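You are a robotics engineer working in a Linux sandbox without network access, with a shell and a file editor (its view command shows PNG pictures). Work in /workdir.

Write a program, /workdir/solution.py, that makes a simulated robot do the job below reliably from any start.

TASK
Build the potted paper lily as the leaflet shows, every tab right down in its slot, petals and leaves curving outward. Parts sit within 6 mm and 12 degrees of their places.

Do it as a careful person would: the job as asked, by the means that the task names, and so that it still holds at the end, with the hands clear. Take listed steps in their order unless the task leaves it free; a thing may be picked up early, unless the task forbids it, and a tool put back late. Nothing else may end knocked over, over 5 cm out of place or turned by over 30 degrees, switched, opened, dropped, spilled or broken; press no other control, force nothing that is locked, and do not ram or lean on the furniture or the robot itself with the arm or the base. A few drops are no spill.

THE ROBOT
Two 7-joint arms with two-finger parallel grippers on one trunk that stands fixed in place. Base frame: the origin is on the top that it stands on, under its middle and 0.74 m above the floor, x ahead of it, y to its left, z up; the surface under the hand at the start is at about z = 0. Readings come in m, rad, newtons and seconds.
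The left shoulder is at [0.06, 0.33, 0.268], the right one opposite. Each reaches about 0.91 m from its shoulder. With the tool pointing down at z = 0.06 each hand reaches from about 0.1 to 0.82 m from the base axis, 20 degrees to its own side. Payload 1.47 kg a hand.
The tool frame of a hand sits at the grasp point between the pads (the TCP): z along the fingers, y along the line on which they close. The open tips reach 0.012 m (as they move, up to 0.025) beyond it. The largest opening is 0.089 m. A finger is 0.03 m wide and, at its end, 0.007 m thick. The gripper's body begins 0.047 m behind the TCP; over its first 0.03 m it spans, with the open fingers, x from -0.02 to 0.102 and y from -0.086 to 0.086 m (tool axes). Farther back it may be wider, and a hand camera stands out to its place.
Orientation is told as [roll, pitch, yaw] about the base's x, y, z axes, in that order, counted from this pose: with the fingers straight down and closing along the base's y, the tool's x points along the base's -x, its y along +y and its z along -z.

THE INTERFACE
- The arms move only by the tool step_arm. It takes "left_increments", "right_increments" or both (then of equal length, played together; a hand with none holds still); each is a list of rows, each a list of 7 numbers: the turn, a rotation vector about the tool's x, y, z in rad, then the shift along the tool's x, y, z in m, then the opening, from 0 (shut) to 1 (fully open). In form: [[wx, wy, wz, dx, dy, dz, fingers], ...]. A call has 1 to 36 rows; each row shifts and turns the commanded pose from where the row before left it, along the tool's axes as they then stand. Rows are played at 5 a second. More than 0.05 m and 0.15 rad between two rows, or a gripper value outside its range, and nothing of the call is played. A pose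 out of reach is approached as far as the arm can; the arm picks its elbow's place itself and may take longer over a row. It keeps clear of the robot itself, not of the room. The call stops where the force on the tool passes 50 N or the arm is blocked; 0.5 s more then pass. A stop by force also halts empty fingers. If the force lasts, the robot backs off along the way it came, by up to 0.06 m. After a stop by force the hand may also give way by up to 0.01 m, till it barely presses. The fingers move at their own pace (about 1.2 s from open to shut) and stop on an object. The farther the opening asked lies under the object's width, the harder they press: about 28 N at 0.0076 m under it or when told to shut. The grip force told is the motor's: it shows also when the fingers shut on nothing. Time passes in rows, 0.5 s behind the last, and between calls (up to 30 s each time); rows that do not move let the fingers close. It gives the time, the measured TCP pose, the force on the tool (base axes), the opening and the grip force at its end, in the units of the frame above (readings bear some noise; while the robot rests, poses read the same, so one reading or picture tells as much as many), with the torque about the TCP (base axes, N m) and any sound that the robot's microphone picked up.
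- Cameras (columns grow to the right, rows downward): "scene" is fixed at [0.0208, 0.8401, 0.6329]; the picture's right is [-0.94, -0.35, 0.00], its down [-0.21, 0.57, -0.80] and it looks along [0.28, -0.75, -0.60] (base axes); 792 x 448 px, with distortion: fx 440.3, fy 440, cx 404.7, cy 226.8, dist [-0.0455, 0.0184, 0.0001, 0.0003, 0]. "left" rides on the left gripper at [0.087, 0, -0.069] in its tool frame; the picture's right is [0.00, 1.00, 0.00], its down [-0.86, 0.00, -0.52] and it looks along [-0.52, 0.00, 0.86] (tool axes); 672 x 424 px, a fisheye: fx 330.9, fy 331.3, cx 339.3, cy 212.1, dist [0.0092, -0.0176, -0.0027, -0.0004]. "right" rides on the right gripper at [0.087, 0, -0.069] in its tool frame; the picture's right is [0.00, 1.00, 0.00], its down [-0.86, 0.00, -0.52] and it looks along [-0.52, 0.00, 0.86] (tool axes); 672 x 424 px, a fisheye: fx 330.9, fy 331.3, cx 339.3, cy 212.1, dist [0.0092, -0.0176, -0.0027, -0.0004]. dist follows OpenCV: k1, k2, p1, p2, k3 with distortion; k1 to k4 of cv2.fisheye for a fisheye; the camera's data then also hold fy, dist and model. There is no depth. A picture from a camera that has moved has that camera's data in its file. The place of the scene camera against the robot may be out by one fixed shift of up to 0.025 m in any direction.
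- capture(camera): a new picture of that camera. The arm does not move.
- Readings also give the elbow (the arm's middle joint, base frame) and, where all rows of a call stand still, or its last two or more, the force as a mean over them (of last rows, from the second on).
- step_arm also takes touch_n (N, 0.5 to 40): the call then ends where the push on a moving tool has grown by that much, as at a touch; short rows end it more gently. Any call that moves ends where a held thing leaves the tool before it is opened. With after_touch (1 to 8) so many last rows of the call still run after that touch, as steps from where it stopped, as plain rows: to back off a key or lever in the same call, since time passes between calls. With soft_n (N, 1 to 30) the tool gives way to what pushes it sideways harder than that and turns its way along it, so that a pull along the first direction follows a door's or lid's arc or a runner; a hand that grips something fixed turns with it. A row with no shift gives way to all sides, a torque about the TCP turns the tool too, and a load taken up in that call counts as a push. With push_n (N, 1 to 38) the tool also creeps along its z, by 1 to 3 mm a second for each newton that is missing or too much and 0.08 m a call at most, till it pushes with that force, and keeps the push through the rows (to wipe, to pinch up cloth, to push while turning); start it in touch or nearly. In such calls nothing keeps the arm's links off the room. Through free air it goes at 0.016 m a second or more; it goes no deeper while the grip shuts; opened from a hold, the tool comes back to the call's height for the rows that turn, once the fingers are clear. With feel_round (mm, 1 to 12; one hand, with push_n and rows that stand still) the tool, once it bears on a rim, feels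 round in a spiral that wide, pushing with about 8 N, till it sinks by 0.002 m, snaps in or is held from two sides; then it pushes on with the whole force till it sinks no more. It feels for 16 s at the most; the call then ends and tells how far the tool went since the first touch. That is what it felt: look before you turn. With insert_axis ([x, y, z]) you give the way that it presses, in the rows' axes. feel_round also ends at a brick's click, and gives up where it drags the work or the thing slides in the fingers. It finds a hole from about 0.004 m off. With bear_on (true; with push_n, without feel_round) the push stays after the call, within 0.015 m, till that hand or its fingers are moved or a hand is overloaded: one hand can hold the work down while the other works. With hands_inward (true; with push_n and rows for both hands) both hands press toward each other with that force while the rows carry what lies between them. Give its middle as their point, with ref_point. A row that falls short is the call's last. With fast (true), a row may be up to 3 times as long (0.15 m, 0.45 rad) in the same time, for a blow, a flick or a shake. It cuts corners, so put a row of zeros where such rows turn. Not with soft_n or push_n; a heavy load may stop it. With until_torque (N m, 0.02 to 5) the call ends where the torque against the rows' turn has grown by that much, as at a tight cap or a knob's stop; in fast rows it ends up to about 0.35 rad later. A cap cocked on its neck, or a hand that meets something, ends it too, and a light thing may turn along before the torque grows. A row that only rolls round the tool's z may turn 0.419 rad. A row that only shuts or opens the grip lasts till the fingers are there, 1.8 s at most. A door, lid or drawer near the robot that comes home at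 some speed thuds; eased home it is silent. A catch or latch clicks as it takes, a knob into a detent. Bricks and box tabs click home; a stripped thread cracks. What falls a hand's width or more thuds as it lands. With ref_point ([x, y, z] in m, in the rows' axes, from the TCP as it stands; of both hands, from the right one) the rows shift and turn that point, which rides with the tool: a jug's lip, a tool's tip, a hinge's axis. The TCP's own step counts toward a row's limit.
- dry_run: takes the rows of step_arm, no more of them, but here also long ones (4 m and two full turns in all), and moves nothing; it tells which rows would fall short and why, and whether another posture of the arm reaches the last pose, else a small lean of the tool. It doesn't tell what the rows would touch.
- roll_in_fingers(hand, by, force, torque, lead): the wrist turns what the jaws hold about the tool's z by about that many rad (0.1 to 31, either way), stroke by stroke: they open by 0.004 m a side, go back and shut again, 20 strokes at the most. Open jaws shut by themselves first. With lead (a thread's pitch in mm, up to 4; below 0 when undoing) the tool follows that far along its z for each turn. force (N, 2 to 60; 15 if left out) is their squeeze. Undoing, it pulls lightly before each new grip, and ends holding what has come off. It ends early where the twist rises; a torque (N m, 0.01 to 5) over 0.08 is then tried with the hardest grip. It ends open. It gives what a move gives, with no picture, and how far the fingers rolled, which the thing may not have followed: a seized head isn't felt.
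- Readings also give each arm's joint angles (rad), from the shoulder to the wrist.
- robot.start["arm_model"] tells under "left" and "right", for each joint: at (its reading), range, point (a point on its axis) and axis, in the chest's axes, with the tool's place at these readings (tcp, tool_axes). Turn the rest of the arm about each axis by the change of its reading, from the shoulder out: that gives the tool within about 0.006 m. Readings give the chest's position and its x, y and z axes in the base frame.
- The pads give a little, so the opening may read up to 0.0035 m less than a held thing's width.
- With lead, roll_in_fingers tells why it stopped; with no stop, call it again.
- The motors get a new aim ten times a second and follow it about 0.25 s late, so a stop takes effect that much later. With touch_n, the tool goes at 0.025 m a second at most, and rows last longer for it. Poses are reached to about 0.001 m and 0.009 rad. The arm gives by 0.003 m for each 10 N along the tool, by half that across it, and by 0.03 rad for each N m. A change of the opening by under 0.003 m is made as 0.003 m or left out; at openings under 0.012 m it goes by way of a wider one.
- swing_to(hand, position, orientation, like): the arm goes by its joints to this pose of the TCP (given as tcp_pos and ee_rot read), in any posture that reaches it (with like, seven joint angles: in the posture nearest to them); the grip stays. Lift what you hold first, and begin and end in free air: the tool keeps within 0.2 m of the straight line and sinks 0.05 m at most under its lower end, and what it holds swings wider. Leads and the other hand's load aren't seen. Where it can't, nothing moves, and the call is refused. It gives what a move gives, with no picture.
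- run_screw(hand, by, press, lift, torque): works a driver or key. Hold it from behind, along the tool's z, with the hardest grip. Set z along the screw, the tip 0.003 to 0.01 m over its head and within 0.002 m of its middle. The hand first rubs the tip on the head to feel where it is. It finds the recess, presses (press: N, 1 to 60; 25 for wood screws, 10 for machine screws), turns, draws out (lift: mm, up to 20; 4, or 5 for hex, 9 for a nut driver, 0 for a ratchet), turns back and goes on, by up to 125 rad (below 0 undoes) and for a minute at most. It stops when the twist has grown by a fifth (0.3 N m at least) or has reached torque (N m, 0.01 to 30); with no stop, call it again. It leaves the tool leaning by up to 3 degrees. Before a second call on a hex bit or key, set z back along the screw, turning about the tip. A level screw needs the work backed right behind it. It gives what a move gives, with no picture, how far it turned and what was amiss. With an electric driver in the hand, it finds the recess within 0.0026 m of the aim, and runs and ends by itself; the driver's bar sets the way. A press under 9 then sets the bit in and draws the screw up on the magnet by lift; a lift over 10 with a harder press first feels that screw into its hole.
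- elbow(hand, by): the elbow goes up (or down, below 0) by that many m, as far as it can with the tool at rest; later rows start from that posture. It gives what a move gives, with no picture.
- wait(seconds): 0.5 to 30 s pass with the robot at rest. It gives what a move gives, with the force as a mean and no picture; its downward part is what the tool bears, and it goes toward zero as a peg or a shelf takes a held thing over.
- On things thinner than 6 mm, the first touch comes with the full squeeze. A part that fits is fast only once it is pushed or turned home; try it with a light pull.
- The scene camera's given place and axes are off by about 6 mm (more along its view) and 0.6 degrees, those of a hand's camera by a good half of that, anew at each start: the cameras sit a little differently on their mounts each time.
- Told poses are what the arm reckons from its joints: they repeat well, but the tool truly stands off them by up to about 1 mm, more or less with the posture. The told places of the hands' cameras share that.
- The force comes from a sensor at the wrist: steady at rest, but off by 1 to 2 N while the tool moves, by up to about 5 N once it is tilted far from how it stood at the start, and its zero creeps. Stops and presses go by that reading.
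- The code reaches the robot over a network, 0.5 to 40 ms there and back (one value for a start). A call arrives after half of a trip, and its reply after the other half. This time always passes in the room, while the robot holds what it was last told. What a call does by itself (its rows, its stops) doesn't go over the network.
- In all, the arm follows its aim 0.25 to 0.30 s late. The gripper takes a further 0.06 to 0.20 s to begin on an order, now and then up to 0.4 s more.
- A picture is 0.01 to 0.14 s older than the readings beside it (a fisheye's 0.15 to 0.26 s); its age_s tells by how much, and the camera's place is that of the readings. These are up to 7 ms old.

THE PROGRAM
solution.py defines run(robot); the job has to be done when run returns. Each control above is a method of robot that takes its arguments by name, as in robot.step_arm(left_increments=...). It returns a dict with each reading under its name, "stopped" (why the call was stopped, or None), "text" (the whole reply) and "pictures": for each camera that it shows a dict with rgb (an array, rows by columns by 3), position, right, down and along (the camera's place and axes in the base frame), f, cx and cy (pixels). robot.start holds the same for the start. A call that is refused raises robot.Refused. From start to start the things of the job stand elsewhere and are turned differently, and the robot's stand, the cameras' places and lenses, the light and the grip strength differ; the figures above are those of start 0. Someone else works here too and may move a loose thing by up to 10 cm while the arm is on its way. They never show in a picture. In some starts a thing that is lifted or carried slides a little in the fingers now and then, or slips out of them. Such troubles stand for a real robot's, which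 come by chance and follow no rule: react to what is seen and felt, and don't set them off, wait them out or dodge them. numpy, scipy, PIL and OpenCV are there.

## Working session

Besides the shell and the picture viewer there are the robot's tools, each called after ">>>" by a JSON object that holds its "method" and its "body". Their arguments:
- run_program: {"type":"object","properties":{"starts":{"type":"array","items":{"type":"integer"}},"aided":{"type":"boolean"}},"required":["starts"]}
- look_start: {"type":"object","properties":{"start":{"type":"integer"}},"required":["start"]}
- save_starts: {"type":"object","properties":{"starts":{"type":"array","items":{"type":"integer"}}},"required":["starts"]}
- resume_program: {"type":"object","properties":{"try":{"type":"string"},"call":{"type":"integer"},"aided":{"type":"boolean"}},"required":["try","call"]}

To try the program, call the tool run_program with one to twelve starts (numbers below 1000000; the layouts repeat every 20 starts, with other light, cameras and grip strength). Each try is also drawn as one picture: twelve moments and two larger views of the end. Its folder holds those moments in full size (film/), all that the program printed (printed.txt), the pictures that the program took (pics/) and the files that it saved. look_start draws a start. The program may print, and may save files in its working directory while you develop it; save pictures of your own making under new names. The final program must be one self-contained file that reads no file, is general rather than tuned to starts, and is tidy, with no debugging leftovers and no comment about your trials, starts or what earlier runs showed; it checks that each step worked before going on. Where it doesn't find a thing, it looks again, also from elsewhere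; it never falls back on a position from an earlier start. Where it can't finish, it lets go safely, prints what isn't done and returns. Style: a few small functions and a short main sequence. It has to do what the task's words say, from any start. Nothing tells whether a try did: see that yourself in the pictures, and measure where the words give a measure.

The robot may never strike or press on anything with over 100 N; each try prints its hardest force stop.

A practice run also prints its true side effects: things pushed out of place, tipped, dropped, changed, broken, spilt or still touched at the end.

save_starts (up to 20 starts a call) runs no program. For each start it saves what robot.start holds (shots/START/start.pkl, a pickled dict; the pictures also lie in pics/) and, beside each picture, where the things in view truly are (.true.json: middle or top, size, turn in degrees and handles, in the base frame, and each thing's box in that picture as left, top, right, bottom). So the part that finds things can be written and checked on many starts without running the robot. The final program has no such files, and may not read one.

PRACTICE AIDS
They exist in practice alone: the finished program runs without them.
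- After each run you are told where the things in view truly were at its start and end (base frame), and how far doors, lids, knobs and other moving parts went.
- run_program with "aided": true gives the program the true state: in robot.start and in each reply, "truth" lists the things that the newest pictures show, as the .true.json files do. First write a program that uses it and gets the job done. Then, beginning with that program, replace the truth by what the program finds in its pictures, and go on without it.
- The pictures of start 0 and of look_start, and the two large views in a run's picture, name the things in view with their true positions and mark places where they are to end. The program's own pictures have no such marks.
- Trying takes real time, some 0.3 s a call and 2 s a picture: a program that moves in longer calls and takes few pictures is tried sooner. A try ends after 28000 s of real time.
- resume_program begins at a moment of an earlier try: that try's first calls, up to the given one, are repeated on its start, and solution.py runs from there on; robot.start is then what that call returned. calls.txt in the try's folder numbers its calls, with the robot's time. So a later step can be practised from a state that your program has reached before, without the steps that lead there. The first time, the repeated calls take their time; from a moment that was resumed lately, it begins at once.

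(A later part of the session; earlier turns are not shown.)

```bash
cd /workdir && cat src/60_task.py
```

```text
# ---------------------------------------------------------------- taking parts

BACK = shift(z=-0.035)
SPRAY_STANDING = np.array([-0.43, 0, 0.9])


def plan_grip(arm, part, grips, beside=None, whim=0.0):
    """The best way for an arm to close in on a part with one of these grips and to lift it, or None."""
    if not grips:
        return None
    tools = part.frame @ np.array([grip.frame for grip in grips])
    lines = np.stack([tools @ shift(z=-0.055), tools @ shift(z=-0.025), tools, shift(z=0.025) @ tools], 1)
    costs = np.array([grip.cost for grip in grips]) + rng.uniform(0, whim, len(grips))
    return arm.plan(lines, [hand_spheres(grip.wide) for grip in grips], costs, part, beside)


def insist(planner, *arguments):
    """The first plan that comes of a few searches, which draw on chance; or None."""
    return next(filter(None, (planner(*arguments) for _ in range(5))), None)


def holds(arm):
    return arm.load is not None and arm.width > arm.opening + 0.8 * MM


def check_hold(arm):
    if not holds(arm):
        raise Setback(f"the {arm.load.kind.name} slipped from the {arm.hand} hand")


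def close_in(arm, part, grips, beside=None, whim=0.0):
    """Brings the open hand before a part, and plans the grip anew for as long as its picture differs much."""
    for _ in range(3):
        plan = insist(plan_grip, arm, part, grips, beside, whim)
        if plan is None:
            raise Setback(f"the {arm.hand} hand cannot get at the {part.kind.name}")
        arm.jaws(grips[plan.index].wide)
        arm.go(plan)
        refit(arm.room, part, arm.stereo())
        near = [grip for grip in grips if np.less(gap(part.frame @ grip.frame, plan.line[2]), (0.015, 16)).all()]
        plan = plan_grip(arm, part, near, beside)
        if plan and np.abs(plan.posture - arm.posture).max() < 0.5:
            return near[plan.index]
    raise Setback(f"the {part.kind.name} is not seen clearly enough")


def grasp(arm, part, grips, beside=None, whim=0.0):
    grip = close_in(arm, part, grips, beside, whim)
    tool, arm.opening = part.frame @ grip.frame, grip.wide
    arm.slide(tool @ shift(z=-0.045))
    try:
        arm.slide(tool, 2.5 * MM, touch_n=5)
    except Setback:
        arm.slide(arm.aim @ shift(z=-1.5 * MM))
    arrived, arm.grip = gap(arm.tool, tool)[0] < 4.5 * MM, grip
    if arrived:
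        arm.jaws(grip.asked)
    else:
        arm.shun(arm.posture)
    if not (arrived and max(grip.asked + 0.8 * MM, grip.held - 6 * MM) < arm.width < grip.held + 4 * MM):
        release(arm)
        raise Setback(f"the {arm.hand} hand missed the {part.kind.name}")
    arm.load, arm.hold = part, inv(arm.tool) @ part.frame


def pick(arm, part, grips, whim):
    grasp(take_turn(arm), part, grips, whim=whim)
    arm.slide(shift(z=0.018) @ arm.aim, 2 * MM)
    arm.slide(shift(z=0.012) @ arm.aim)
    check_hold(arm)


def release(arm):
    """Opens the hand and draws it back."""
    arm.load = None
    arm.jaws(arm.grip.wide)
    arm.slide(arm.aim @ BACK, 6 * MM)


def plan_meeting(giver, taker):
    """Where in the air one hand should hold its part so that the other can take it with a final grip."""
    part, room = giver.load, giver.room
    axes = twist(np.c_[np.zeros((1500, 3)), Rotation.random(1500, random_state=rng).as_rotvec()])
    frames = twist(np.c_[rng.uniform((0.15, -0.3, 0.12), (0.45, 0.3, 0.3), (1500, 3)), np.zeros((1500, 3))]) @ axes
    tools = {giver: frames @ inv(giver.hold), taker: frames @ part.kind.final[0].frame}
    costs = sum(1 - tool[:, :3, 2] @ unit([0.25, -0.7 * arm.side, -0.7]) for arm, tool in tools.items())
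    costs += 3 * frames[:, 2, 3] + 10 * np.maximum(0, 0.17 - np.linalg.norm(frames[:, :2, 3] - room.pot[:2, 3], axis=1))
    found = []
    for k in np.argsort(costs)[:60]:
        offer = giver.plan([[tools[giver][k], tools[giver][k] @ BACK]], ignore=part, margin=0.02)
        if offer:
            beside = giver.body(offer.posture, hand_spheres(giver.grip.wide))
            taking = plan_grip(taker, Part(part.kind, frames[k]), part.kind.final, beside)
            found += [(costs[k] + offer.cost + taking.cost, offer)] if taking else []
        if len(found) == 4:
            break
    return min(found, key=lambda pair: pair[0])[1] if found else None


def meet(giver, taker):
    """Holds the part out and has the other hand grip it, too; that hand's pictures show how it is held."""
    part = giver.load
    check_hold(giver)
    take_turn(giver).go(plan_meeting(giver, taker))
    check_hold(giver)
    try:
        grasp(taker, part, part.kind.final, giver.body(giver.posture, hand_spheres(giver.grip.wide)))
    finally:
        giver.hold = inv(giver.tool) @ part.frame


def hand_over(giver, taker):
    persist(2, meet, giver, taker)
    release(giver)
    check_hold(taker)
    giver.park()


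def lay_down(arm):
    """Lays the held part on a free spot, best on one that both arms reach; the leaf spray best on its back."""
    part, room, hand, count = arm.load, arm.room, arm.hand_shape(), 600
    if not holds(arm):
        part.lost, arm.load = True, None
        return
    spins = np.c_[np.zeros((count, 3)), rng.normal(0, 0.45, (count, 2)), np.zeros(count)]
    yaws = np.c_[np.zeros((count, 5)), rng.uniform(-np.pi, np.pi, count)]
    frames = twist(yaws) @ twist(spins) @ DOWN @ arm.hold
    spots = np.c_[rng.uniform((0.13, -0.4), (0.45, 0.4), (count, 2)), np.full(count, 0.05)]
    frames[:, :3, 3] = spots - frames[:, :3, :3] @ part.kind.shape.middle
    tools = frames @ inv(arm.hold)
    spheres = carried(tools, hand)
    tools[:, 2, 3] += 0.013 - (spheres[..., 2] - spheres[..., 3]).min(1)
    heights = carried(tools @ arm.hold, part.kind.shape.middle[None])[:, 0, 2]
    footprints = carried(frames, part.kind.shape.dots[::4]) * (1, 1, 0) + (0, 0, 0.06)
    crowding = np.maximum(0, 0.05 - room.distance(footprints, part).min(1)) + np.abs(spots[:, 1]) / 10
    crowding += np.maximum(0, 0.19 - cdist(spots[:, :2], [room.pot[:2, 3], (0, 0)])).sum(1) / 2
    standing = frames[:, 2, :3] @ SPRAY_STANDING if part.kind is SPRAY else 0
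    lines = np.stack([tools @ shift(z=-0.05), tools @ shift(z=-0.025), tools], 1)
    plan = arm.plan(lines, hand, 60 * heights + 100 * crowding + 8 * standing, part)
    arm.go(plan)
    with contextlib.suppress(Setback):
        arm.slide(plan.line[-1], 3 * MM, touch_n=4)
    release(arm)


# ---------------------------------------------------------------- setting parts

def plan_seat(arm, seat, hold, width):
    """The best way for an arm to bring a part that it holds like this into a seat, or None."""
    stages = [stage @ inv(hold) for stage in (seat.kind.hover, shift(z=0.025), shift(z=TAB), np.eye(4))]
    stages.insert(3, stages[3] @ BACK)
    lines = [arm.room.pot @ seat.frame @ turn("z", angle) @ stages for angle in seat.kind.turns]
    return arm.plan(lines, hand_spheres(width), ignore=arm.load)


def side_view(arm):
    """The other hand's picture of the held part from the side, in a list that is empty if there is no room for it."""
    views, sides = [], np.add.outer(heading(arm.tool @ turn("z", 90)) + np.array([0, 180]), (-40, -20, 0, 20, 40))
    with contextlib.suppress(Setback):
        views.append(look(arm.other, [arm.load.middle], sides.ravel(), (25, 40), 0.2, beside=arm.body(arm.posture)))
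    take_turn(arm)
    return views


def take_aim(arm, seat, both_cameras):
    """Hovers by the seat; gives the tool's pose at which the part would sit in it, and whether the hole was seen.

    Where one picture shows both the part and the hole, the camera's own errors cancel.
    """
    part, room = arm.load, arm.room
    for _ in range(3):
        plan = insist(plan_seat, arm, seat, arm.hold, arm.grip.wide)
        if plan is None:
            raise Setback(f"the {arm.hand} hand cannot set the {seat.name} as it holds it")
        place = plan.line[-1] @ arm.hold
        if gap(arm.tool, plan.line[0])[0] < 0.06 and np.abs(plan.posture - arm.posture).max() < 0.4:
            arm.slide(plan.line[0])
        else:
            arm.go(plan)
        view, before = arm.snap(), arm.hold
        refit(room, part, [view] + (side_view(arm) if both_cameras else []), least=0.4)
        arm.hold = inv(arm.tool) @ part.frame
        if np.less(gap(before, arm.hold), (6 * MM, 6)).all():
            break
    hole = spot_hole(view, place, seat.kind is STAMEN, 4 * MM)
    return (place if hole is None else pose(hole, place[:3, :3])) @ inv(arm.hold), hole is not None


def lower(arm, seated):
    """Feels the part down its hole, giving way sideways where it rubs; tells if it went right down."""
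    arm.slide(shift(z=TAB + 3 * MM) @ seated, 4 * MM, still=3)
    zero, place, rubs = arm.read("mean force"), np.array([0, 0, TAB + 1.5 * MM]), 0
    while rubs < 7:
        arm.slide(shift(*place) @ seated, still=3)
        force = arm.read("mean force") - zero
        if place[2] < -12 * MM:
            raise Setback(f"the {arm.load.kind.name} meets nothing")
        if place[2] < 3 * MM:
            if force[2] > 2.6:
                return True
            place += np.r_[np.clip(0.15 * force[:2], -0.3, 0.3), -1] * MM
        elif force[2] > arm.load.kind.rub:
            rubs += 1
            place += np.r_[np.clip(0.45 * force[:2], -0.45, 0.45), -0.3 * (force[2] < 2 * arm.load.kind.rub)] * MM
        else:
            place += np.r_[0.2 * force[:2] * (np.abs(force[:2]) > 0.5), -0.8 if place[2] > 9.5 * MM else -1.5] * MM
    return False


def insert(arm, seat):
    """Sets the held part in its seat, aiming ever farther round the hole. The stamen hides its own tab from above."""
    part = arm.load
    aims = [(0, 0)] * 3 + [(1, angle) for angle in (0, 180, 90, 270)] + [(2, angle) for angle in range(0, 360, 60)]
    for count, (steps, angle) in enumerate(aims):
        seated, hole_seen = take_aim(arm, seat, count > 1 or part.kind is STAMEN)
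        if count > 1 and not hole_seen:
            raise Setback(f"the hole for the {seat.name} is not where it should be")
        seated = shift(*(turn("z", angle) @ shift(steps * part.kind.step))[:3, 3]) @ seated
        arm.slide(shift(z=0.025) @ seated)
        try:
            if lower(arm, seated):
                break
        except Setback:
            arm.slide(shift(z=0.033) @ arm.aim, 3 * MM)
            raise
        arm.slide(shift(z=0.025 + seated[2, 3] - arm.aim[2, 3]) @ arm.aim, 3 * MM)
    else:
        raise Setback(f"the {seat.name} does not go in")
    release(arm)
    check_seat(arm, part, seat)


def sits(room, part, seat):
    """Tells by its pose whether a part is right down in a seat."""
    local = inv(room.pot @ seat.frame) @ part.frame
    angle = min(gap(turn("z", angle), local)[1] for angle in seat.kind.turns)
    return np.linalg.norm(local[:3, 3]) < 6 * MM and local[2, 3] < 4 * MM and angle < 11


def check_seat(arm, part, seat):
    """Marks a part as seated once pictures from two or more sides show that it is."""
    views, place = [arm.snap()], arm.room.pot @ seat.frame
    for sides in ((-90, -60, 60, 90), (-100, -80, -45, -20), (20, 45, 80, 100)):
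        with contextlib.suppress(Setback):
            views.append(look(arm, [place[:3, 3] + (0, 0, 0.03)], np.add(heading(place), sides), (40, 50, 65), 0.19))
            refit(arm.room, part, views, COLLAR)
            if sits(arm.room, part, seat):
                part.seat = seat
                return
    raise Setback(f"the {seat.name} does not sit right")


# ---------------------------------------------------------------- the job

NO_WAY = 1000


def cost_of(plan):
    return NO_WAY if plan is None else plan.cost


def fetchings(arms, part):
    """For each arm, the cheapest way to get the part into its hand: its cost, the arm that picks, and the grips."""
    kind, ways = part.kind, {arm: [] for arm in arms}
    for grips in (kind.final, kind.passing, kind.others):
        for picker in arms:
            cost = cost_of(plan_grip(picker, part, grips)) + 5 * part.snags.count((picker, grips))
            ways[picker].append((cost + (0 if grips is kind.final else 12), picker, grips))
            ways[picker.other].append((cost + (4 if grips is kind.passing else 12), picker, grips))
        if all(min(way[0] for way in ways[arm]) < 12 for arm in arms):
            break
    return {arm: min(ways[arm], key=lambda way: way[0]) for arm in arms}


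def choose(arms, room, seat):
    """The part and the arm for a seat, chosen so that the later seats can be served too, and how to fetch the part."""
    parts = [part for part in room.parts if part.kind is seat.kind and not part.seat]
    if not parts:
        raise Setback(f"no {seat.kind.name} is to be seen")
    seats = [later for later in SEATS[SEATS.index(seat):] if later.kind is seat.kind][:len(parts)]
    setting = np.mean([[[cost_of(plan_seat(arm, later, inv(grip.frame), grip.wide)) for arm in arms] for later in seats]
                       for grip in seat.kind.final[:2]], 0)
    ways = [fetchings(arms, part) for part in parts]
    known = room.parts
    room.parts = known + [Part(later.kind, room.pot @ later.frame) for later in seats[:-1]]
    hindered = [fetchings(arms, part) for part in parts] if len(seats) > 1 else ways
    room.parts = known
    now, last = (np.array([[way[arm][0] for arm in arms] for way in each]) for each in (ways, hindered))
    urgency = np.where(now < NO_WAY, np.clip(last - now, 0, 30), -30)
    costs = setting[:, None] + now + np.linspace(0, 1, len(seats))[:, None, None] ** 0.5 * urgency
    index = linear_sum_assignment(costs.min(2))[1][0]
    arm = arms[costs[0, index].argmin()]
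    return parts[index], arm, *ways[index][arm][1:]


def free_hands(arms):
    """Lays down what the hands hold and takes them out of the way."""
    for arm in sorted(arms, key=holds):
        if arm.load:
            persist(4, lay_down, arm)
        with contextlib.suppress(Setback):
            persist(2, arm.park)


def fill(arms, room, seat, attempts):
    """One attempt to fill a seat; later ones begin by looking at everything anew."""
    attempt = next(attempts)
    if attempt:
        free_hands(arms)
        survey(arms, room)
    for part in room.parts:
        if part.kind is seat.kind and sits(room, part, seat):
            part.seat = seat
            return
    part, setter, picker, grips = choose(arms, room, seat)
    part.snags.append((picker, grips))
    pick(picker, part, grips, 0.4 * attempt)
    if picker is not setter and grips is part.kind.passing:
        hand_over(picker, setter)
    elif picker is not setter or grips is not part.kind.final:
        raise Setback(f"the {part.kind.name} has to be laid where it can be taken better")
    insert(setter, seat)


def inspect(arms, room):
    """Looks at the flower from all round and frees the seats that have lost their part; petals hide the stamen."""
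    views = []
    for arm in arms:
        for azimuth in (45, 135):
            with contextlib.suppress(Setback):
                views.append(look(take_turn(arm), [room.head], arm.side * np.add(azimuth, (-20, 0, 20)), (40, 50, 60), 0.26))
    follow_pot(room, views)
    for part in (part for part in room.parts if part.seat and part.kind is not STAMEN and len(views) > 1):
        with contextlib.suppress(Setback):
            refit(room, part, views, COLLAR)
        if part.lost or not sits(room, part, part.seat):
            part.seat = None


def empty_seats(room):
    return [seat for seat in SEATS if all(part.seat is not seat for part in room.parts)]


def run(robot):
    room, readings = Room(), dict(robot.start)
    arms = left, right = [Arm(robot, readings, room, hand) for hand in HANDS]
    left.other, right.other = right, left
    try:
        survey(arms, room, persist(3, get_bearings, arms, room))
        for first in (0, 1):
            for seat in empty_seats(room):
                persist(14, fill, arms, room, seat, itertools.count(first))
            inspect(arms, room)
            if not empty_seats(room):
                break
    except Setback as setback:
        print(f"Giving up: {setback}")
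    with contextlib.suppress(Setback):
        free_hands(arms)
    missing = ", ".join(seat.name for seat in empty_seats(room))
    print(f"Not done: {missing}" if missing else "The lily is built.")
```

```bash
cd /workdir && cat dev/t73.py; echo ------; cat dev/t74.py; echo ------; cat dev/t77.py; echo -----; cat dev/trouble.py; echo ----; cat dev/brief.sh; echo; cat dev/all.sh
```

```text
from t38 import *
from scipy.spatial import ConvexHull
R=np.random.default_rng(int(sys.argv[1])); kind=SPRAY; V=kind.shape.vertices; H=ConvexHull(V); com=(kind.shape.middle+np.array([0,0,0.002]))/2*np.array([1.3,1,1.3])
def settle(f):
    for _ in range(400):
        P=apply(f,V); c=apply(f,com); z=P[:,2]; w=np.exp(-(z-z.min())/.0003); s=(P*w[:,None]).sum(0)/w.sum(); d=(c-s)[:2]
        f=twist([0,0,0,*(np.array([-d[1],d[0]])*1.0),0])@f
    return f
rests=[settle(pose(axes=Rotation.random(random_state=R).as_matrix())) for _ in range(30)]
print(np.round([f[2,:3] for f in rests],1).tolist(),len(SPRAY.passing))
allg=list(SPRAY.others); t=time.time(); out=[]
while time.time()-t<400:
    k=R.integers(20); arms,room,rd,parts=setup(k); room.floor=0
    for a in arms: a.rest=find_rest(a)
    K={k.name:k for k in (PETAL,SPRAY,STAMEN)}; room.parts=[Part(K[n],f) for n,f in parts if n!='leaf spray']
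    for _ in range(6):
        f=rests[R.integers(len(rests))]; f=turn('z',R.uniform(0,360))@f; m=apply(f,kind.shape.middle); xy=room.pot[:2,3]+R.uniform((-.25,-.5),(.22,.5))
        f=shift(*(xy-m[:2]),-apply(f,kind.shape.cloud)[:,2].min())@f
        if room.distance(apply(f,kind.shape.cloud)).min()<-.0005: f=shift(z=.008)@f
        c=apply(f,kind.shape.cloud)
        if room.distance(c).min()<-.0005 or min(sphere_gap(np.c_[c,0*c[:,0]],np.vstack([POLE,arms[0].chain.column,arms[1].chain.column])),1)<0: continue
        p=Part(kind,f); room.parts.append(p); r=[any(plan_grip(a,p,g) for a in arms) for g in (kind.final,allg[:480],allg[480:])]; room.parts.pop(); out.append(r)
        if not any(r[:2]): print(k,'rel',p.middle[:2]-room.pot[:2,3],'up',f[2,:3].round(1),r,flush=True)
out=np.array(out); print(len(out),out.mean(0),1-out[:,:2].any(1).mean(),1-out.any(1).mean())
------
from t38 import *
R=np.random.default_rng(0); kind=SPRAY; V=kind.shape.vertices; com=(kind.shape.middle+np.array([0,0,0.002]))/2*np.array([1.3,1,1.3])
def settle(f):
    for _ in range(1500):
        P=apply(f,V); c=apply(f,com); z=P[:,2]; w=np.exp(-(z-z.min())/.0003); s=(P*w[:,None]).sum(0)/w.sum(); d=(c-s)[:2]
        f=twist([0,0,0,*(np.array([-d[1],d[0]])*.3),0])@f
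    return shift(z=-apply(f,V)[:,2].min())@f
def sg(height,depths,tips):
    ways = list(itertools.product(range(-105, 106, 15), (90, -90), tips, depths, (18, 13)))
    return ways,[grip((0, 0, height - 0.04 * abs(slant)), turn("z", tip) @ turn("x", slant) @ turn("z", roll), depth, wide, 5, 0,0) for slant, roll, tip, depth, wide in ways]
taker = np.vstack([carried(kind.final[0].frame @ shift(z=z), hand_spheres(kind.final[0].wide)) for z in (-0.03, 0)])
for up in ((.5,.9,.1),(.7,0,-.7),(-.4,.1,.9)):
    f=settle(pose(axes=Rotation.align_vectors([[0,0,1]],[unit(up)])[0].as_matrix())); print('up',f[2,:3],'stem z',apply(f,[(0,0,-.014),(0,0,0),(0,0,.016)])[:,2]*1000)
    for name,(ways,G) in dict(stem=sg(3,(4,1,-2),(0,-12,12)),high=sg(8,(4,1,-2),(0,-12,12)),base=(list(itertools.product((-120, -105, -90, -75, -60, 60, 75, 90, 105, 120), (90, -90), (0, -12, 12), (8, 2))),blade_grips(14,28,55))).items():
        ok=[]
        for w,g in zip(ways,G):
            s=carried(f@g.frame,hand_spheres(g.wide)); c=(s[:,2]-s[:,3]).min()*1000; p=sphere_gap(carried(g.frame, hand_spheres(g.wide)), taker)*1000
            own=min((SPRAY.shape.tree.query(s[:,:3])[0]-s[:,3]).min() for s in [carried(g.frame@shift(z=z),hand_spheres(g.wide)) for z in (0,-.01,-.02,-.03)])*1000
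            if c>1: ok.append((w,round(c,1),round(p),round(own,1)))
        print(' ',name,len(ok),sum(o[2]>12 for o in ok),[o for o in ok if o[2]>12][:7])
------
from t38 import *
g=SPRAY.final[0]; 
for k in (15,2,0,3,18):
    arms,room,rd,parts=setup(k); room.floor=0
    for a in arms: a.rest=find_rest(a)
    for a in arms:
        print(k,room.pot[:2,3],a.hand,[[round(cost_of(plan_seat(a,SEATS[0],inv(g.frame)@shift(.06,0,.025)@turn('x',r)@turn('y',p)@shift(-.06,0,-.025),g.wide)),1) for r in (-16,-8,0,8,16)] for p in (-12,0,12)])
for r in (-16,-8,0):
  for p in (-20,-12,0,12,20):
    hold=inv(g.frame)@shift(.06,0,.025)@turn('x',r)@turn('y',p)@shift(-.06,0,-.025); T=room.pot@SEATS[0].frame@np.array([SPRAY.hover,shift(z=.025),np.eye(4)])@inv(hold)
    print(r,p,room.clearance(carried(T,hand_spheres(g.wide)))*1000,end=' | ')
  print()
-----
# ---- dev only: lays the spray standing and drops parts on the way, to practise the recovery
_ins, _lay2, _ch2, _stand, _hop = insert, lay_down, choose, SPRAY_STANDING, Arm.hop
TROUBLE = {}
def trouble():
    if not TROUBLE:
        R = np.random.default_rng(int(abs(sum(REC[0].start['pictures']['scene']['position'])) * 1e6))
        TROUBLE.update(stand=R.random() < .5, drops={SPRAY: 1, STAMEN: 1, PETAL: 3}, R=R); TROUBLE['drops'][SPRAY] -= TROUBLE['stand']; log('TROUBLE', TROUBLE['stand'])
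    return TROUBLE
def insert(arm, seat):
    if seat.kind is SPRAY and trouble()['stand']: raise Setback('practice: stand the spray')
    _ins(arm, seat)
def lay_down(arm):
    global SPRAY_STANDING
    SPRAY_STANDING = -_stand if trouble()['stand'] else _stand
    trouble()['stand'] = False
    p = arm.load; _lay2(arm); log('   up at release', p.frame[2, :3])
def choose(arms, room, seat):
    r = _ch2(arms, room, seat); log('   up', r[0].frame[2, :3]); return r
def hop(s, posture, target=None, halvings=2):
    T = trouble()
    if s.load and holds(s) and T['drops'][s.load.kind] > 0 and T['R'].random() < (.25 if s.load.kind is PETAL else .7):
        T['drops'][s.load.kind] -= 1; _hop(s, s.posture + T['R'].uniform(.1, .9) * (posture - s.posture)); s.jaws(min(.089, s.width + .02))
        raise Setback(f'practice: dropped the {s.load.kind.name} at {s.tool[:3, 3]}')
    _hop(s, posture, target, halvings)
Arm.hop = hop
----
#!/bin/bash
grep "SETBACK\|chosen\|surveyed\|laid\|FAIL\|lowered False\|seat .*False\|hole None\|stopped" /workdir/runs/$1/log.txt | grep -v "^[0-9]* [0-9.]* s.*touch" | cut -c1-${2:-170}

#!/bin/bash
# dev/all.sh [starts]: the fake robot on two CPUs
cd /workdir; export OMP_NUM_THREADS=1
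rm -f /tmp/fake_*.txt
for k in ${@:-$(seq 0 19)}; do echo $k; done | xargs -P2 -I{} sh -c 'timeout 400 python3 dev/fake.py {} > /tmp/fake_{}.txt 2>&1'
for k in ${@:-$(seq 0 19)}; do grep -v "is built" /tmp/fake_$k.txt | cut -c1-200 | head -14 | tr '\n' '|'; echo; done
```

```bash
cd /workdir && cat dev/t38.py; echo -----; cat dev/fake.py; echo ----; cat dev/debug.py; ls runs | tail -30
```

```text
import warnings; warnings.simplefilter('ignore')
from lib import *
class Rb: pass
def setup(k):
    d=glob.glob(f'/workdir/runs/01[01]_start{k}')[0]; pot,board,parts,rests,mounts=pickle.load(open(d+'/room.pkl','rb'))
    rb=Rb(); rb.start=pickle.load(open(d+'/rec.pkl','rb')); rd=dict(rb.start); room=Room(); room.pot,room.board,room.site=pot,board,board
    arms=l,rr=[Arm(rb,rd,room,h) for h in HANDS]; l.other,rr.other=rr,l
    return arms,room,rd,parts
if __name__=='__main__':
  for k in range(20):
    arms,room,rd,parts=setup(k); out=[]
    for a in arms:
        r=find_rest(a); out+=[a.hand[0], 'NONE' if r is a.rest else '', (a.chain.tool_pose(r)[0,:3,3]*1000).round(), r.round(1)]
    print(k,room.pot[:2,3],round(heading(room.site),1),*out)
-----
"""Kinematic stand-in for the robot with perfect sight: checks that every layout can be planned."""
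import warnings; warnings.simplefilter('ignore')
import sys,glob,pickle,time,traceback; sys.path.insert(0,'/workdir/dev')
for f in sorted(glob.glob('/workdir/src/*.py')): exec(compile(open(f).read(),f,'exec'))
np.set_printoptions(precision=2,suppress=True,linewidth=170)
VERB='-v' in sys.argv
def log(*a):
    if VERB and 'lower' not in a[0]: print(*a)
K={k.name:k for k in (PETAL,SPRAY,STAMEN)}
class Fake:
    class Refused(Exception): pass
    def __init__(s,start): s.start=start; s.swings=0; s.low=1; s.travel=0; s.carry=[]
    def reply(s,a,q,T,w):
        return {a.hand+'_joint angles':q,a.hand+'_tcp_pos':T[:3,3],a.hand+'_ee_rot':Rotation.from_matrix((T@inv(DOWN))[:3,:3]).as_euler('xyz'),a.hand+'_width':w,a.hand+'_mean force':np.zeros(3),'stopped':None}
    def swing_to(s,hand,position,orientation,like):
        a=s.arms[hand]; s.swings+=1; s.travel+=np.linalg.norm((like-a.posture)*REACH)
        if a.load: s.carry.append(a.chain.tool_pose(np.linspace(a.posture,like,int(np.linalg.norm((like-a.posture)*REACH)/.02)+2))[:,:3,3]-pot[:3,3])
        if VERB: print('  swing',hand,np.array(position),np.array(like))
        return s.reply(a,np.array(like),pose(position,Rotation.from_euler('xyz',orientation).as_matrix())@DOWN,a.width)
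    def step_arm(s,**kw):
        hand='left' if 'left_increments' in kw else 'right'; a=s.arms[hand]; q=a.posture; T=a.tool
        for row in kw[hand+'_increments']:
            assert np.linalg.norm(row[:3])<.15 and np.linalg.norm(row[3:6])<.05 and 0<=row[6]<=1,row
            T=T@twist(np.r_[row[3:6],row[:3]])
        assert len(kw[hand+'_increments'])<=36
        q,ok=a.chain.solve(T[None],q[None],0,10); q=q[0]
        if not ok[0] or (np.minimum(q-a.chain.low,a.chain.high-q)<.05).any(): print('   slide trouble',q)
        w=row[6]*.089
        if w<1e-4 or abs(w-.017)<1e-4: w=a.width if a.load else s.held
        elif abs(w-.03)<1e-4: w=.034
        elif abs(w-.063)<1e-4: w=.07
        return s.reply(a,q,T,w)
def refit(room,part,views,*a,**k):
    F.kind=part.kind
    if a: return
    part.frame=part.frame@twist(rng.normal(0,1,6)*np.repeat([.5*MM,.015],3))
def close_in(*a,_f=close_in):
    g=_f(*a); F.held=g.held; return g
def lay_down(arm,_f=lay_down):
    p=arm.load; _f(arm)
    if p.kind is not SPRAY:
        up=unit([-.17,.96*np.sign(p.frame[2,1]),.22]) if p.kind is PETAL else unit(np.r_[p.frame[2,:2],.1]); m=p.middle; was=p.frame[2,:3]
        R=Rotation.align_vectors([[0,0,1]],[p.frame[:3,:3]@up])[0].as_matrix()@p.frame[:3,:3]; loc=apply(inv(board),m); on=abs(loc[0]-.045)<.15 and abs(loc[1])<.37
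        p.frame=pose([m[0],m[1],(.0135 if p.kind is PETAL else .011)+.008*on],R)@shift(*-p.kind.shape.middle); print('   laid',m,was)
def spot_hole(v,f,*a): return f[:3,3]
def lower(arm,seated): arm.slide(seated); return True
def survey(arms,room,views=()):
    if not room.parts: room.parts=[Part(K[n],f) for n,f in parts]
    room.floor=0
def get_bearings(arms,room):
    F.arms={a.hand:a for a in arms}; room.pot,room.board=pot,board; room.site=board; room.floor=0
    for a in arms: r=a.rest=find_rest(a); F_.update(a=a); a.readings.update(F.reply(a,r,a.chain.tool_pose(r)[0],.089)); a.aim=a.tool
F_={}
_route=Arm.route
def route(s,goal,detour):
    try: return _route(s,goal,detour)
    except Setback:
        hand,beside=s.hand_shape(),s.other.body(s.other.posture); Q=np.linspace(s.posture,goal,12)
        print('   no route',s.hand,s.posture,goal,(s.clearance(Q,hand,beside,s.load)[[0,-1]]*1000).ravel(), s.tool[:3,3],s.chain.tool_pose(goal)[0,:3,3]); raise
Arm.route=route
def free_hands(arms,_f=free_hands):
    F.fails=getattr(F,'fails',0)+1
    if F.fails>4 and '-k' not in sys.argv: raise KeyboardInterrupt
    _f(arms)

Arm.snap=lambda s:None
def follow_pot(*a): pass
_pg=plan_grip
def plan_grip(arm,part,grips,beside=None,whim=0.):
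    r=_pg(arm,part,grips,beside,whim)
    if VERB and sys._getframe(1).f_code.co_name in ('close_in','<genexpr>'):
        G=[arm.room.clearance(carried(part.frame@g.frame@np.array([shift(z=z) for z in (-.055,-.04,-.025,-.0125,0)]),hand_spheres(g.wide)),part).min() for g in grips]
        print('    WHY grip',arm.hand,len(grips),'best gap',np.round(max(G+[-1])*1000,1),r and (round(r.cost,1),round(G[r.index]*1000,1),r.posture))
    return r
_ps=plan_seat
def plan_seat(arm,seat,hold,width):
    r=_ps(arm,seat,hold,width)
    if VERB and (sys._getframe(1).f_code.co_name=='take_aim' or (seat is SEATS[2] and arm.hand=='left')): print('    WHY seat',arm.hand,seat.name,r and (round(r.cost,1),r.posture,arm.clearance(r.posture[None],hand_spheres(width),arm.other.body(arm.other.rest))*1000))
    return r
_ch=choose
def choose(a,r,s):
    x=_ch(a,r,s); log('chosen',s.name,x[0].middle,x[1].hand,x[2].hand); return x
for k in [int(x) for x in sys.argv[1:] if x[0]!='-'] or range(20):
    d=glob.glob(f'/workdir/runs/01[01]_start{k}')[0]; pot,board,parts,rests,mounts=pickle.load(open(d+'/room.pkl','rb'))
    if k==3: parts.append(('stamen bunch',shift(.457,.19,.02)@turn('z',101)@turn('y',84)@shift(*-STAMEN.shape.middle)))
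    F=Fake(pickle.load(open(d+'/rec.pkl','rb'))); t=time.time(); print('== start',k); 
    try: run(F)
    except KeyboardInterrupt: print('   ABORT')
    P=np.vstack(F.carry); print('   carry',len(P),P.min(0),P.max(0),'out %.2f'%(np.abs(P)>(.25,.5,.42)).any(1).mean())
    print('   swings',F.swings,'travel %.1f'%F.travel,'time %.0f'%(time.time()-t),flush=True)
----
# ---- dev only: records every call so that a run can be replayed offline
import pickle, time, traceback, sys
np.set_printoptions(precision=3, suppress=True, linewidth=200)
LOG = open('log.txt', 'w'); CASES = open('refits.pkl', 'wb')
def log(*a):
    print(*a, file=LOG); LOG.flush()
class Recorder:
    def __init__(s, robot):
        s.robot, s.start, s.Refused, s.file, s.n, s.truth = robot, robot.start, robot.Refused, open('rec.pkl', 'wb'), 0, []
        s.save(robot.start)
    def save(s, x):
        if isinstance(x, dict) and x.get('pictures'):
            x = dict(x); x['pictures'] = {k: dict(p, rgb=cv2.imencode('.png', p['rgb'])[1]) for k, p in x['pictures'].items()}
        pickle.dump(x, s.file); s.file.flush()
    def __getattr__(s, name):
        def f(**kw):
            s.n += 1
            try: r = getattr(s.robot, name)(**kw)
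            except s.Refused as e:
                s.save((name, kw)); s.save(str(e)); log(s.n, name, 'REFUSED', kw.get('hand'), np.round(kw.get('like', 0), 2)); raise
            for line in r.get('text', '').split('\n'):
                if 'leant' in line or 'other arm' in line: log('!! SETBACK CONTACT', line); print('CONTACT', s.n, line[:120])
            s.save((name, kw)); s.save(r); s.truth = r.get('truth', s.truth)
            h = kw.get('hand') or ('left' if 'left_increments' in kw else 'right' if 'right_increments' in kw else None)
            if h and h + '_tcp_pos' in r:
                q = np.array(r[h + '_joint angles'])
                log(s.n, r['clock'], name[:5], h[0], np.array(r[h + '_tcp_pos']) * 1000, 'q', q.round(2), 'F', r.get(h + '_mean force', r[h + '_wrist_force']), 'w', r[h + '_width'], r[h + '_grasp_force'],
                    ('dq %.3f' % np.abs(q - kw['like']).max()) if 'like' in kw else '', r['stopped'] or '', r.get('sound') or '')
            elif name == 'capture': log(s.n, 'capture', kw['camera'])
            return r
        return f
def _tile(view, shape, frame, size=300):
    p = view.outline(shape, frame)[1]
    if len(p) < 2: return np.zeros((size, size, 3), np.uint8)
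    m = (p.min(0) + p.max(0)) / 2; z = size / ((p.max(0) - p.min(0)).max() + 40); A = np.array([[z, 0, size / 2 - z * m[0]], [0, z, size / 2 - z * m[1]]])
    im = cv2.warpAffine((255 * (view.image[:, :, ::-1] / 255.) ** .7).astype(np.uint8), A, (size, size), flags=cv2.INTER_CUBIC)
    for u in p[::2] * z + A[:, 2]: cv2.circle(im, tuple(np.round(u).astype(int)), 1, (255, 255, 0), -1)
    return im
REC = [None]; TILES = []
_refit, _run, _best_fit, _spot_hole, _vi, _sits, _choose, _survey, _lower, _grasp, _lay = refit, run, best_fit, spot_hole, View.__init__, sits, choose, survey, lower, grasp, lay_down
LAST = []
def _view_init(s, p, m):
    _vi(s, p, m); s.raw = (dict({k: v for k, v in p.items() if k != 'rgb'}, png=cv2.imencode('.png', p['rgb'])[1]), m)
View.__init__ = _view_init
def best_fit(trials, least):
    def wrap(t):
        def g():
            r = t(); LAST.append(r[1].round(2)); return r
        return g
    return _best_fit([wrap(t) for t in trials], least)
def refit(room, part, views, *a, **k):
    before = part.frame; LAST.clear(); ok = 'FAIL'; who = sys._getframe(1).f_code.co_name
    try:
        _refit(room, part, views, *a, **k); ok = ''
    finally:
        pickle.dump(dict(kind=part.kind.name, prior=before, views=[(*v.raw, np.packbits(v.hidden)) for v in views], truth=REC[0].truth, n=REC[0].n, pot=room.pot, who=who), CASES); CASES.flush()
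        d = untwist(inv(before) @ part.frame)
        log('   refit', len(TILES), who, part.kind.name, *LAST, 'truth', truth_error(part), 'moved', (d[:3] * 1000).round(1), np.degrees(d[3:]).round(1), ok)
        for v in views:
            t = _tile(v, part.kind.shape, part.frame, 200); cv2.putText(t, f'{len(TILES)} c{REC[0].n} {ok}', (4, 16), 0, .5, (255, 255, 255), 2); TILES.append(t)
        T = TILES + [0 * t] * (-len(TILES) % 9)
        cv2.imwrite('tiles.png', np.vstack([np.hstack(T[i:i + 9]) for i in range(0, len(T), 9)]))
def truth_error(part):
    v = part.kind.shape.vertices; c = apply(part.frame, (v.min(0) + v.max(0)) / 2 if part.kind is not STAMEN else (0, 0, .0355))
    T = [t for t in REC[0].truth if part.kind.name in t['name']]
    if not T: return None
    t = min(T, key=lambda t: np.linalg.norm(t['centre'] - c))
    return np.r_[(c - t['centre']) * 1000, np.degrees(np.arccos(part.frame[2, 2])) - t['tilt']].round(1)
def spot_hole(view, frame, is_round, reach):
    r = _spot_hole(view, frame, is_round, reach)
    if reach > 2.6 * MM: log('   hole', None if r is None else apply(inv(frame), r)[:2] * 1000)
    return r
def sits(room, part, seat):
    d = untwist(inv(room.pot @ seat.frame) @ part.frame); r = _sits(room, part, seat)
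    log('   seat', seat.name, (d[:3] * 1000).round(1), np.degrees(d[3:]).round(1), r); return r
def choose(arms, room, seat):
    r = part, setter, picker, grips = _choose(arms, room, seat)
    log('chosen', seat.name, part.middle, 'set', setter.hand, 'pick', picker.hand, 'final' if grips is part.kind.final else 'passing' if grips is part.kind.passing else 'others'); return r
def survey(arms, room, *a):
    _survey(arms, room, *a); log('surveyed', len(room.parts), *(p.kind.name[:2] + str((p.middle * 1000).round().astype(int)) for p in room.parts if not p.seat))
def lower(arm, seated):
    r = _lower(arm, seated); log('   lowered', r, ((arm.tool[:3, 3] - seated[:3, 3]) * 1000).round(1)); return r
def grasp(arm, part, *a, **k):
    _grasp(arm, part, *a, **k); log('   grasped', arm.hand, part.kind.name, 'at', (apply(arm.grip.frame, (0, 0, .022)) * 1000).round(), 'w', arm.width)
_cal, _fb = calibrate, follow_board
def calibrate(arm, views, pot):
    r = _cal(arm, views, pot); t = [t['centre'] for t in REC[0].truth if 'pot' in t['name']]
    log('calibrated', arm.hand, (untwist(arm.mount)[:3] * 1000).round(1), 'pot err', t and ((r[:2, 3] - t[0][:2]) * 1000).round(1), len(views)); return r
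def follow_board(room, views):
    b = room.board; log('   board', np.round(gap(fit_board(views, b), b), 4)); _fb(room, views)
    if room.board is not b: log('!! SETBACK board moved')
_fp = follow_pot
def follow_pot(room, views):
    b = room.pot; _fp(room, views); t = [t for t in REC[0].truth if 'pot' in t['name']]
    if room.pot is not b: log('!! SETBACK pot moved', np.round(gap(b, room.pot), 4), t and ((room.pot[:2, 3] - t[0]['centre'][:2]) * 1000).round(1), heading(room.pot), t and t[0]['yaw'])
def lay_down(arm):
    p = arm.load; _lay(arm); log('   laid', p.kind.name, p.middle)
_init = Setback.__init__
def _logged(s, *a):
    _init(s, *a)
    if 'was refused' not in a[0]: log('!! SETBACK', *a)
Setback.__init__ = _logged
def run(robot):
    REC[0] = Recorder(robot); t = time.time()
    _run(REC[0]); print('real', round(time.time() - t), 'calls', REC[0].n)
021_start514
021_start535
021_start557
021_start579
022_start601
022_start624
022_start655
022_start678
022_start686
022_start703
022_start732
022_start742
022_start767
022_start789
022_start810
022_start836
023_start11
023_start15
023_start18
023_start7
023_start703
023_start742
024_start0
024_start1
024_start12
024_start15
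024_start16
024_start4
024_start7
024_start9
```

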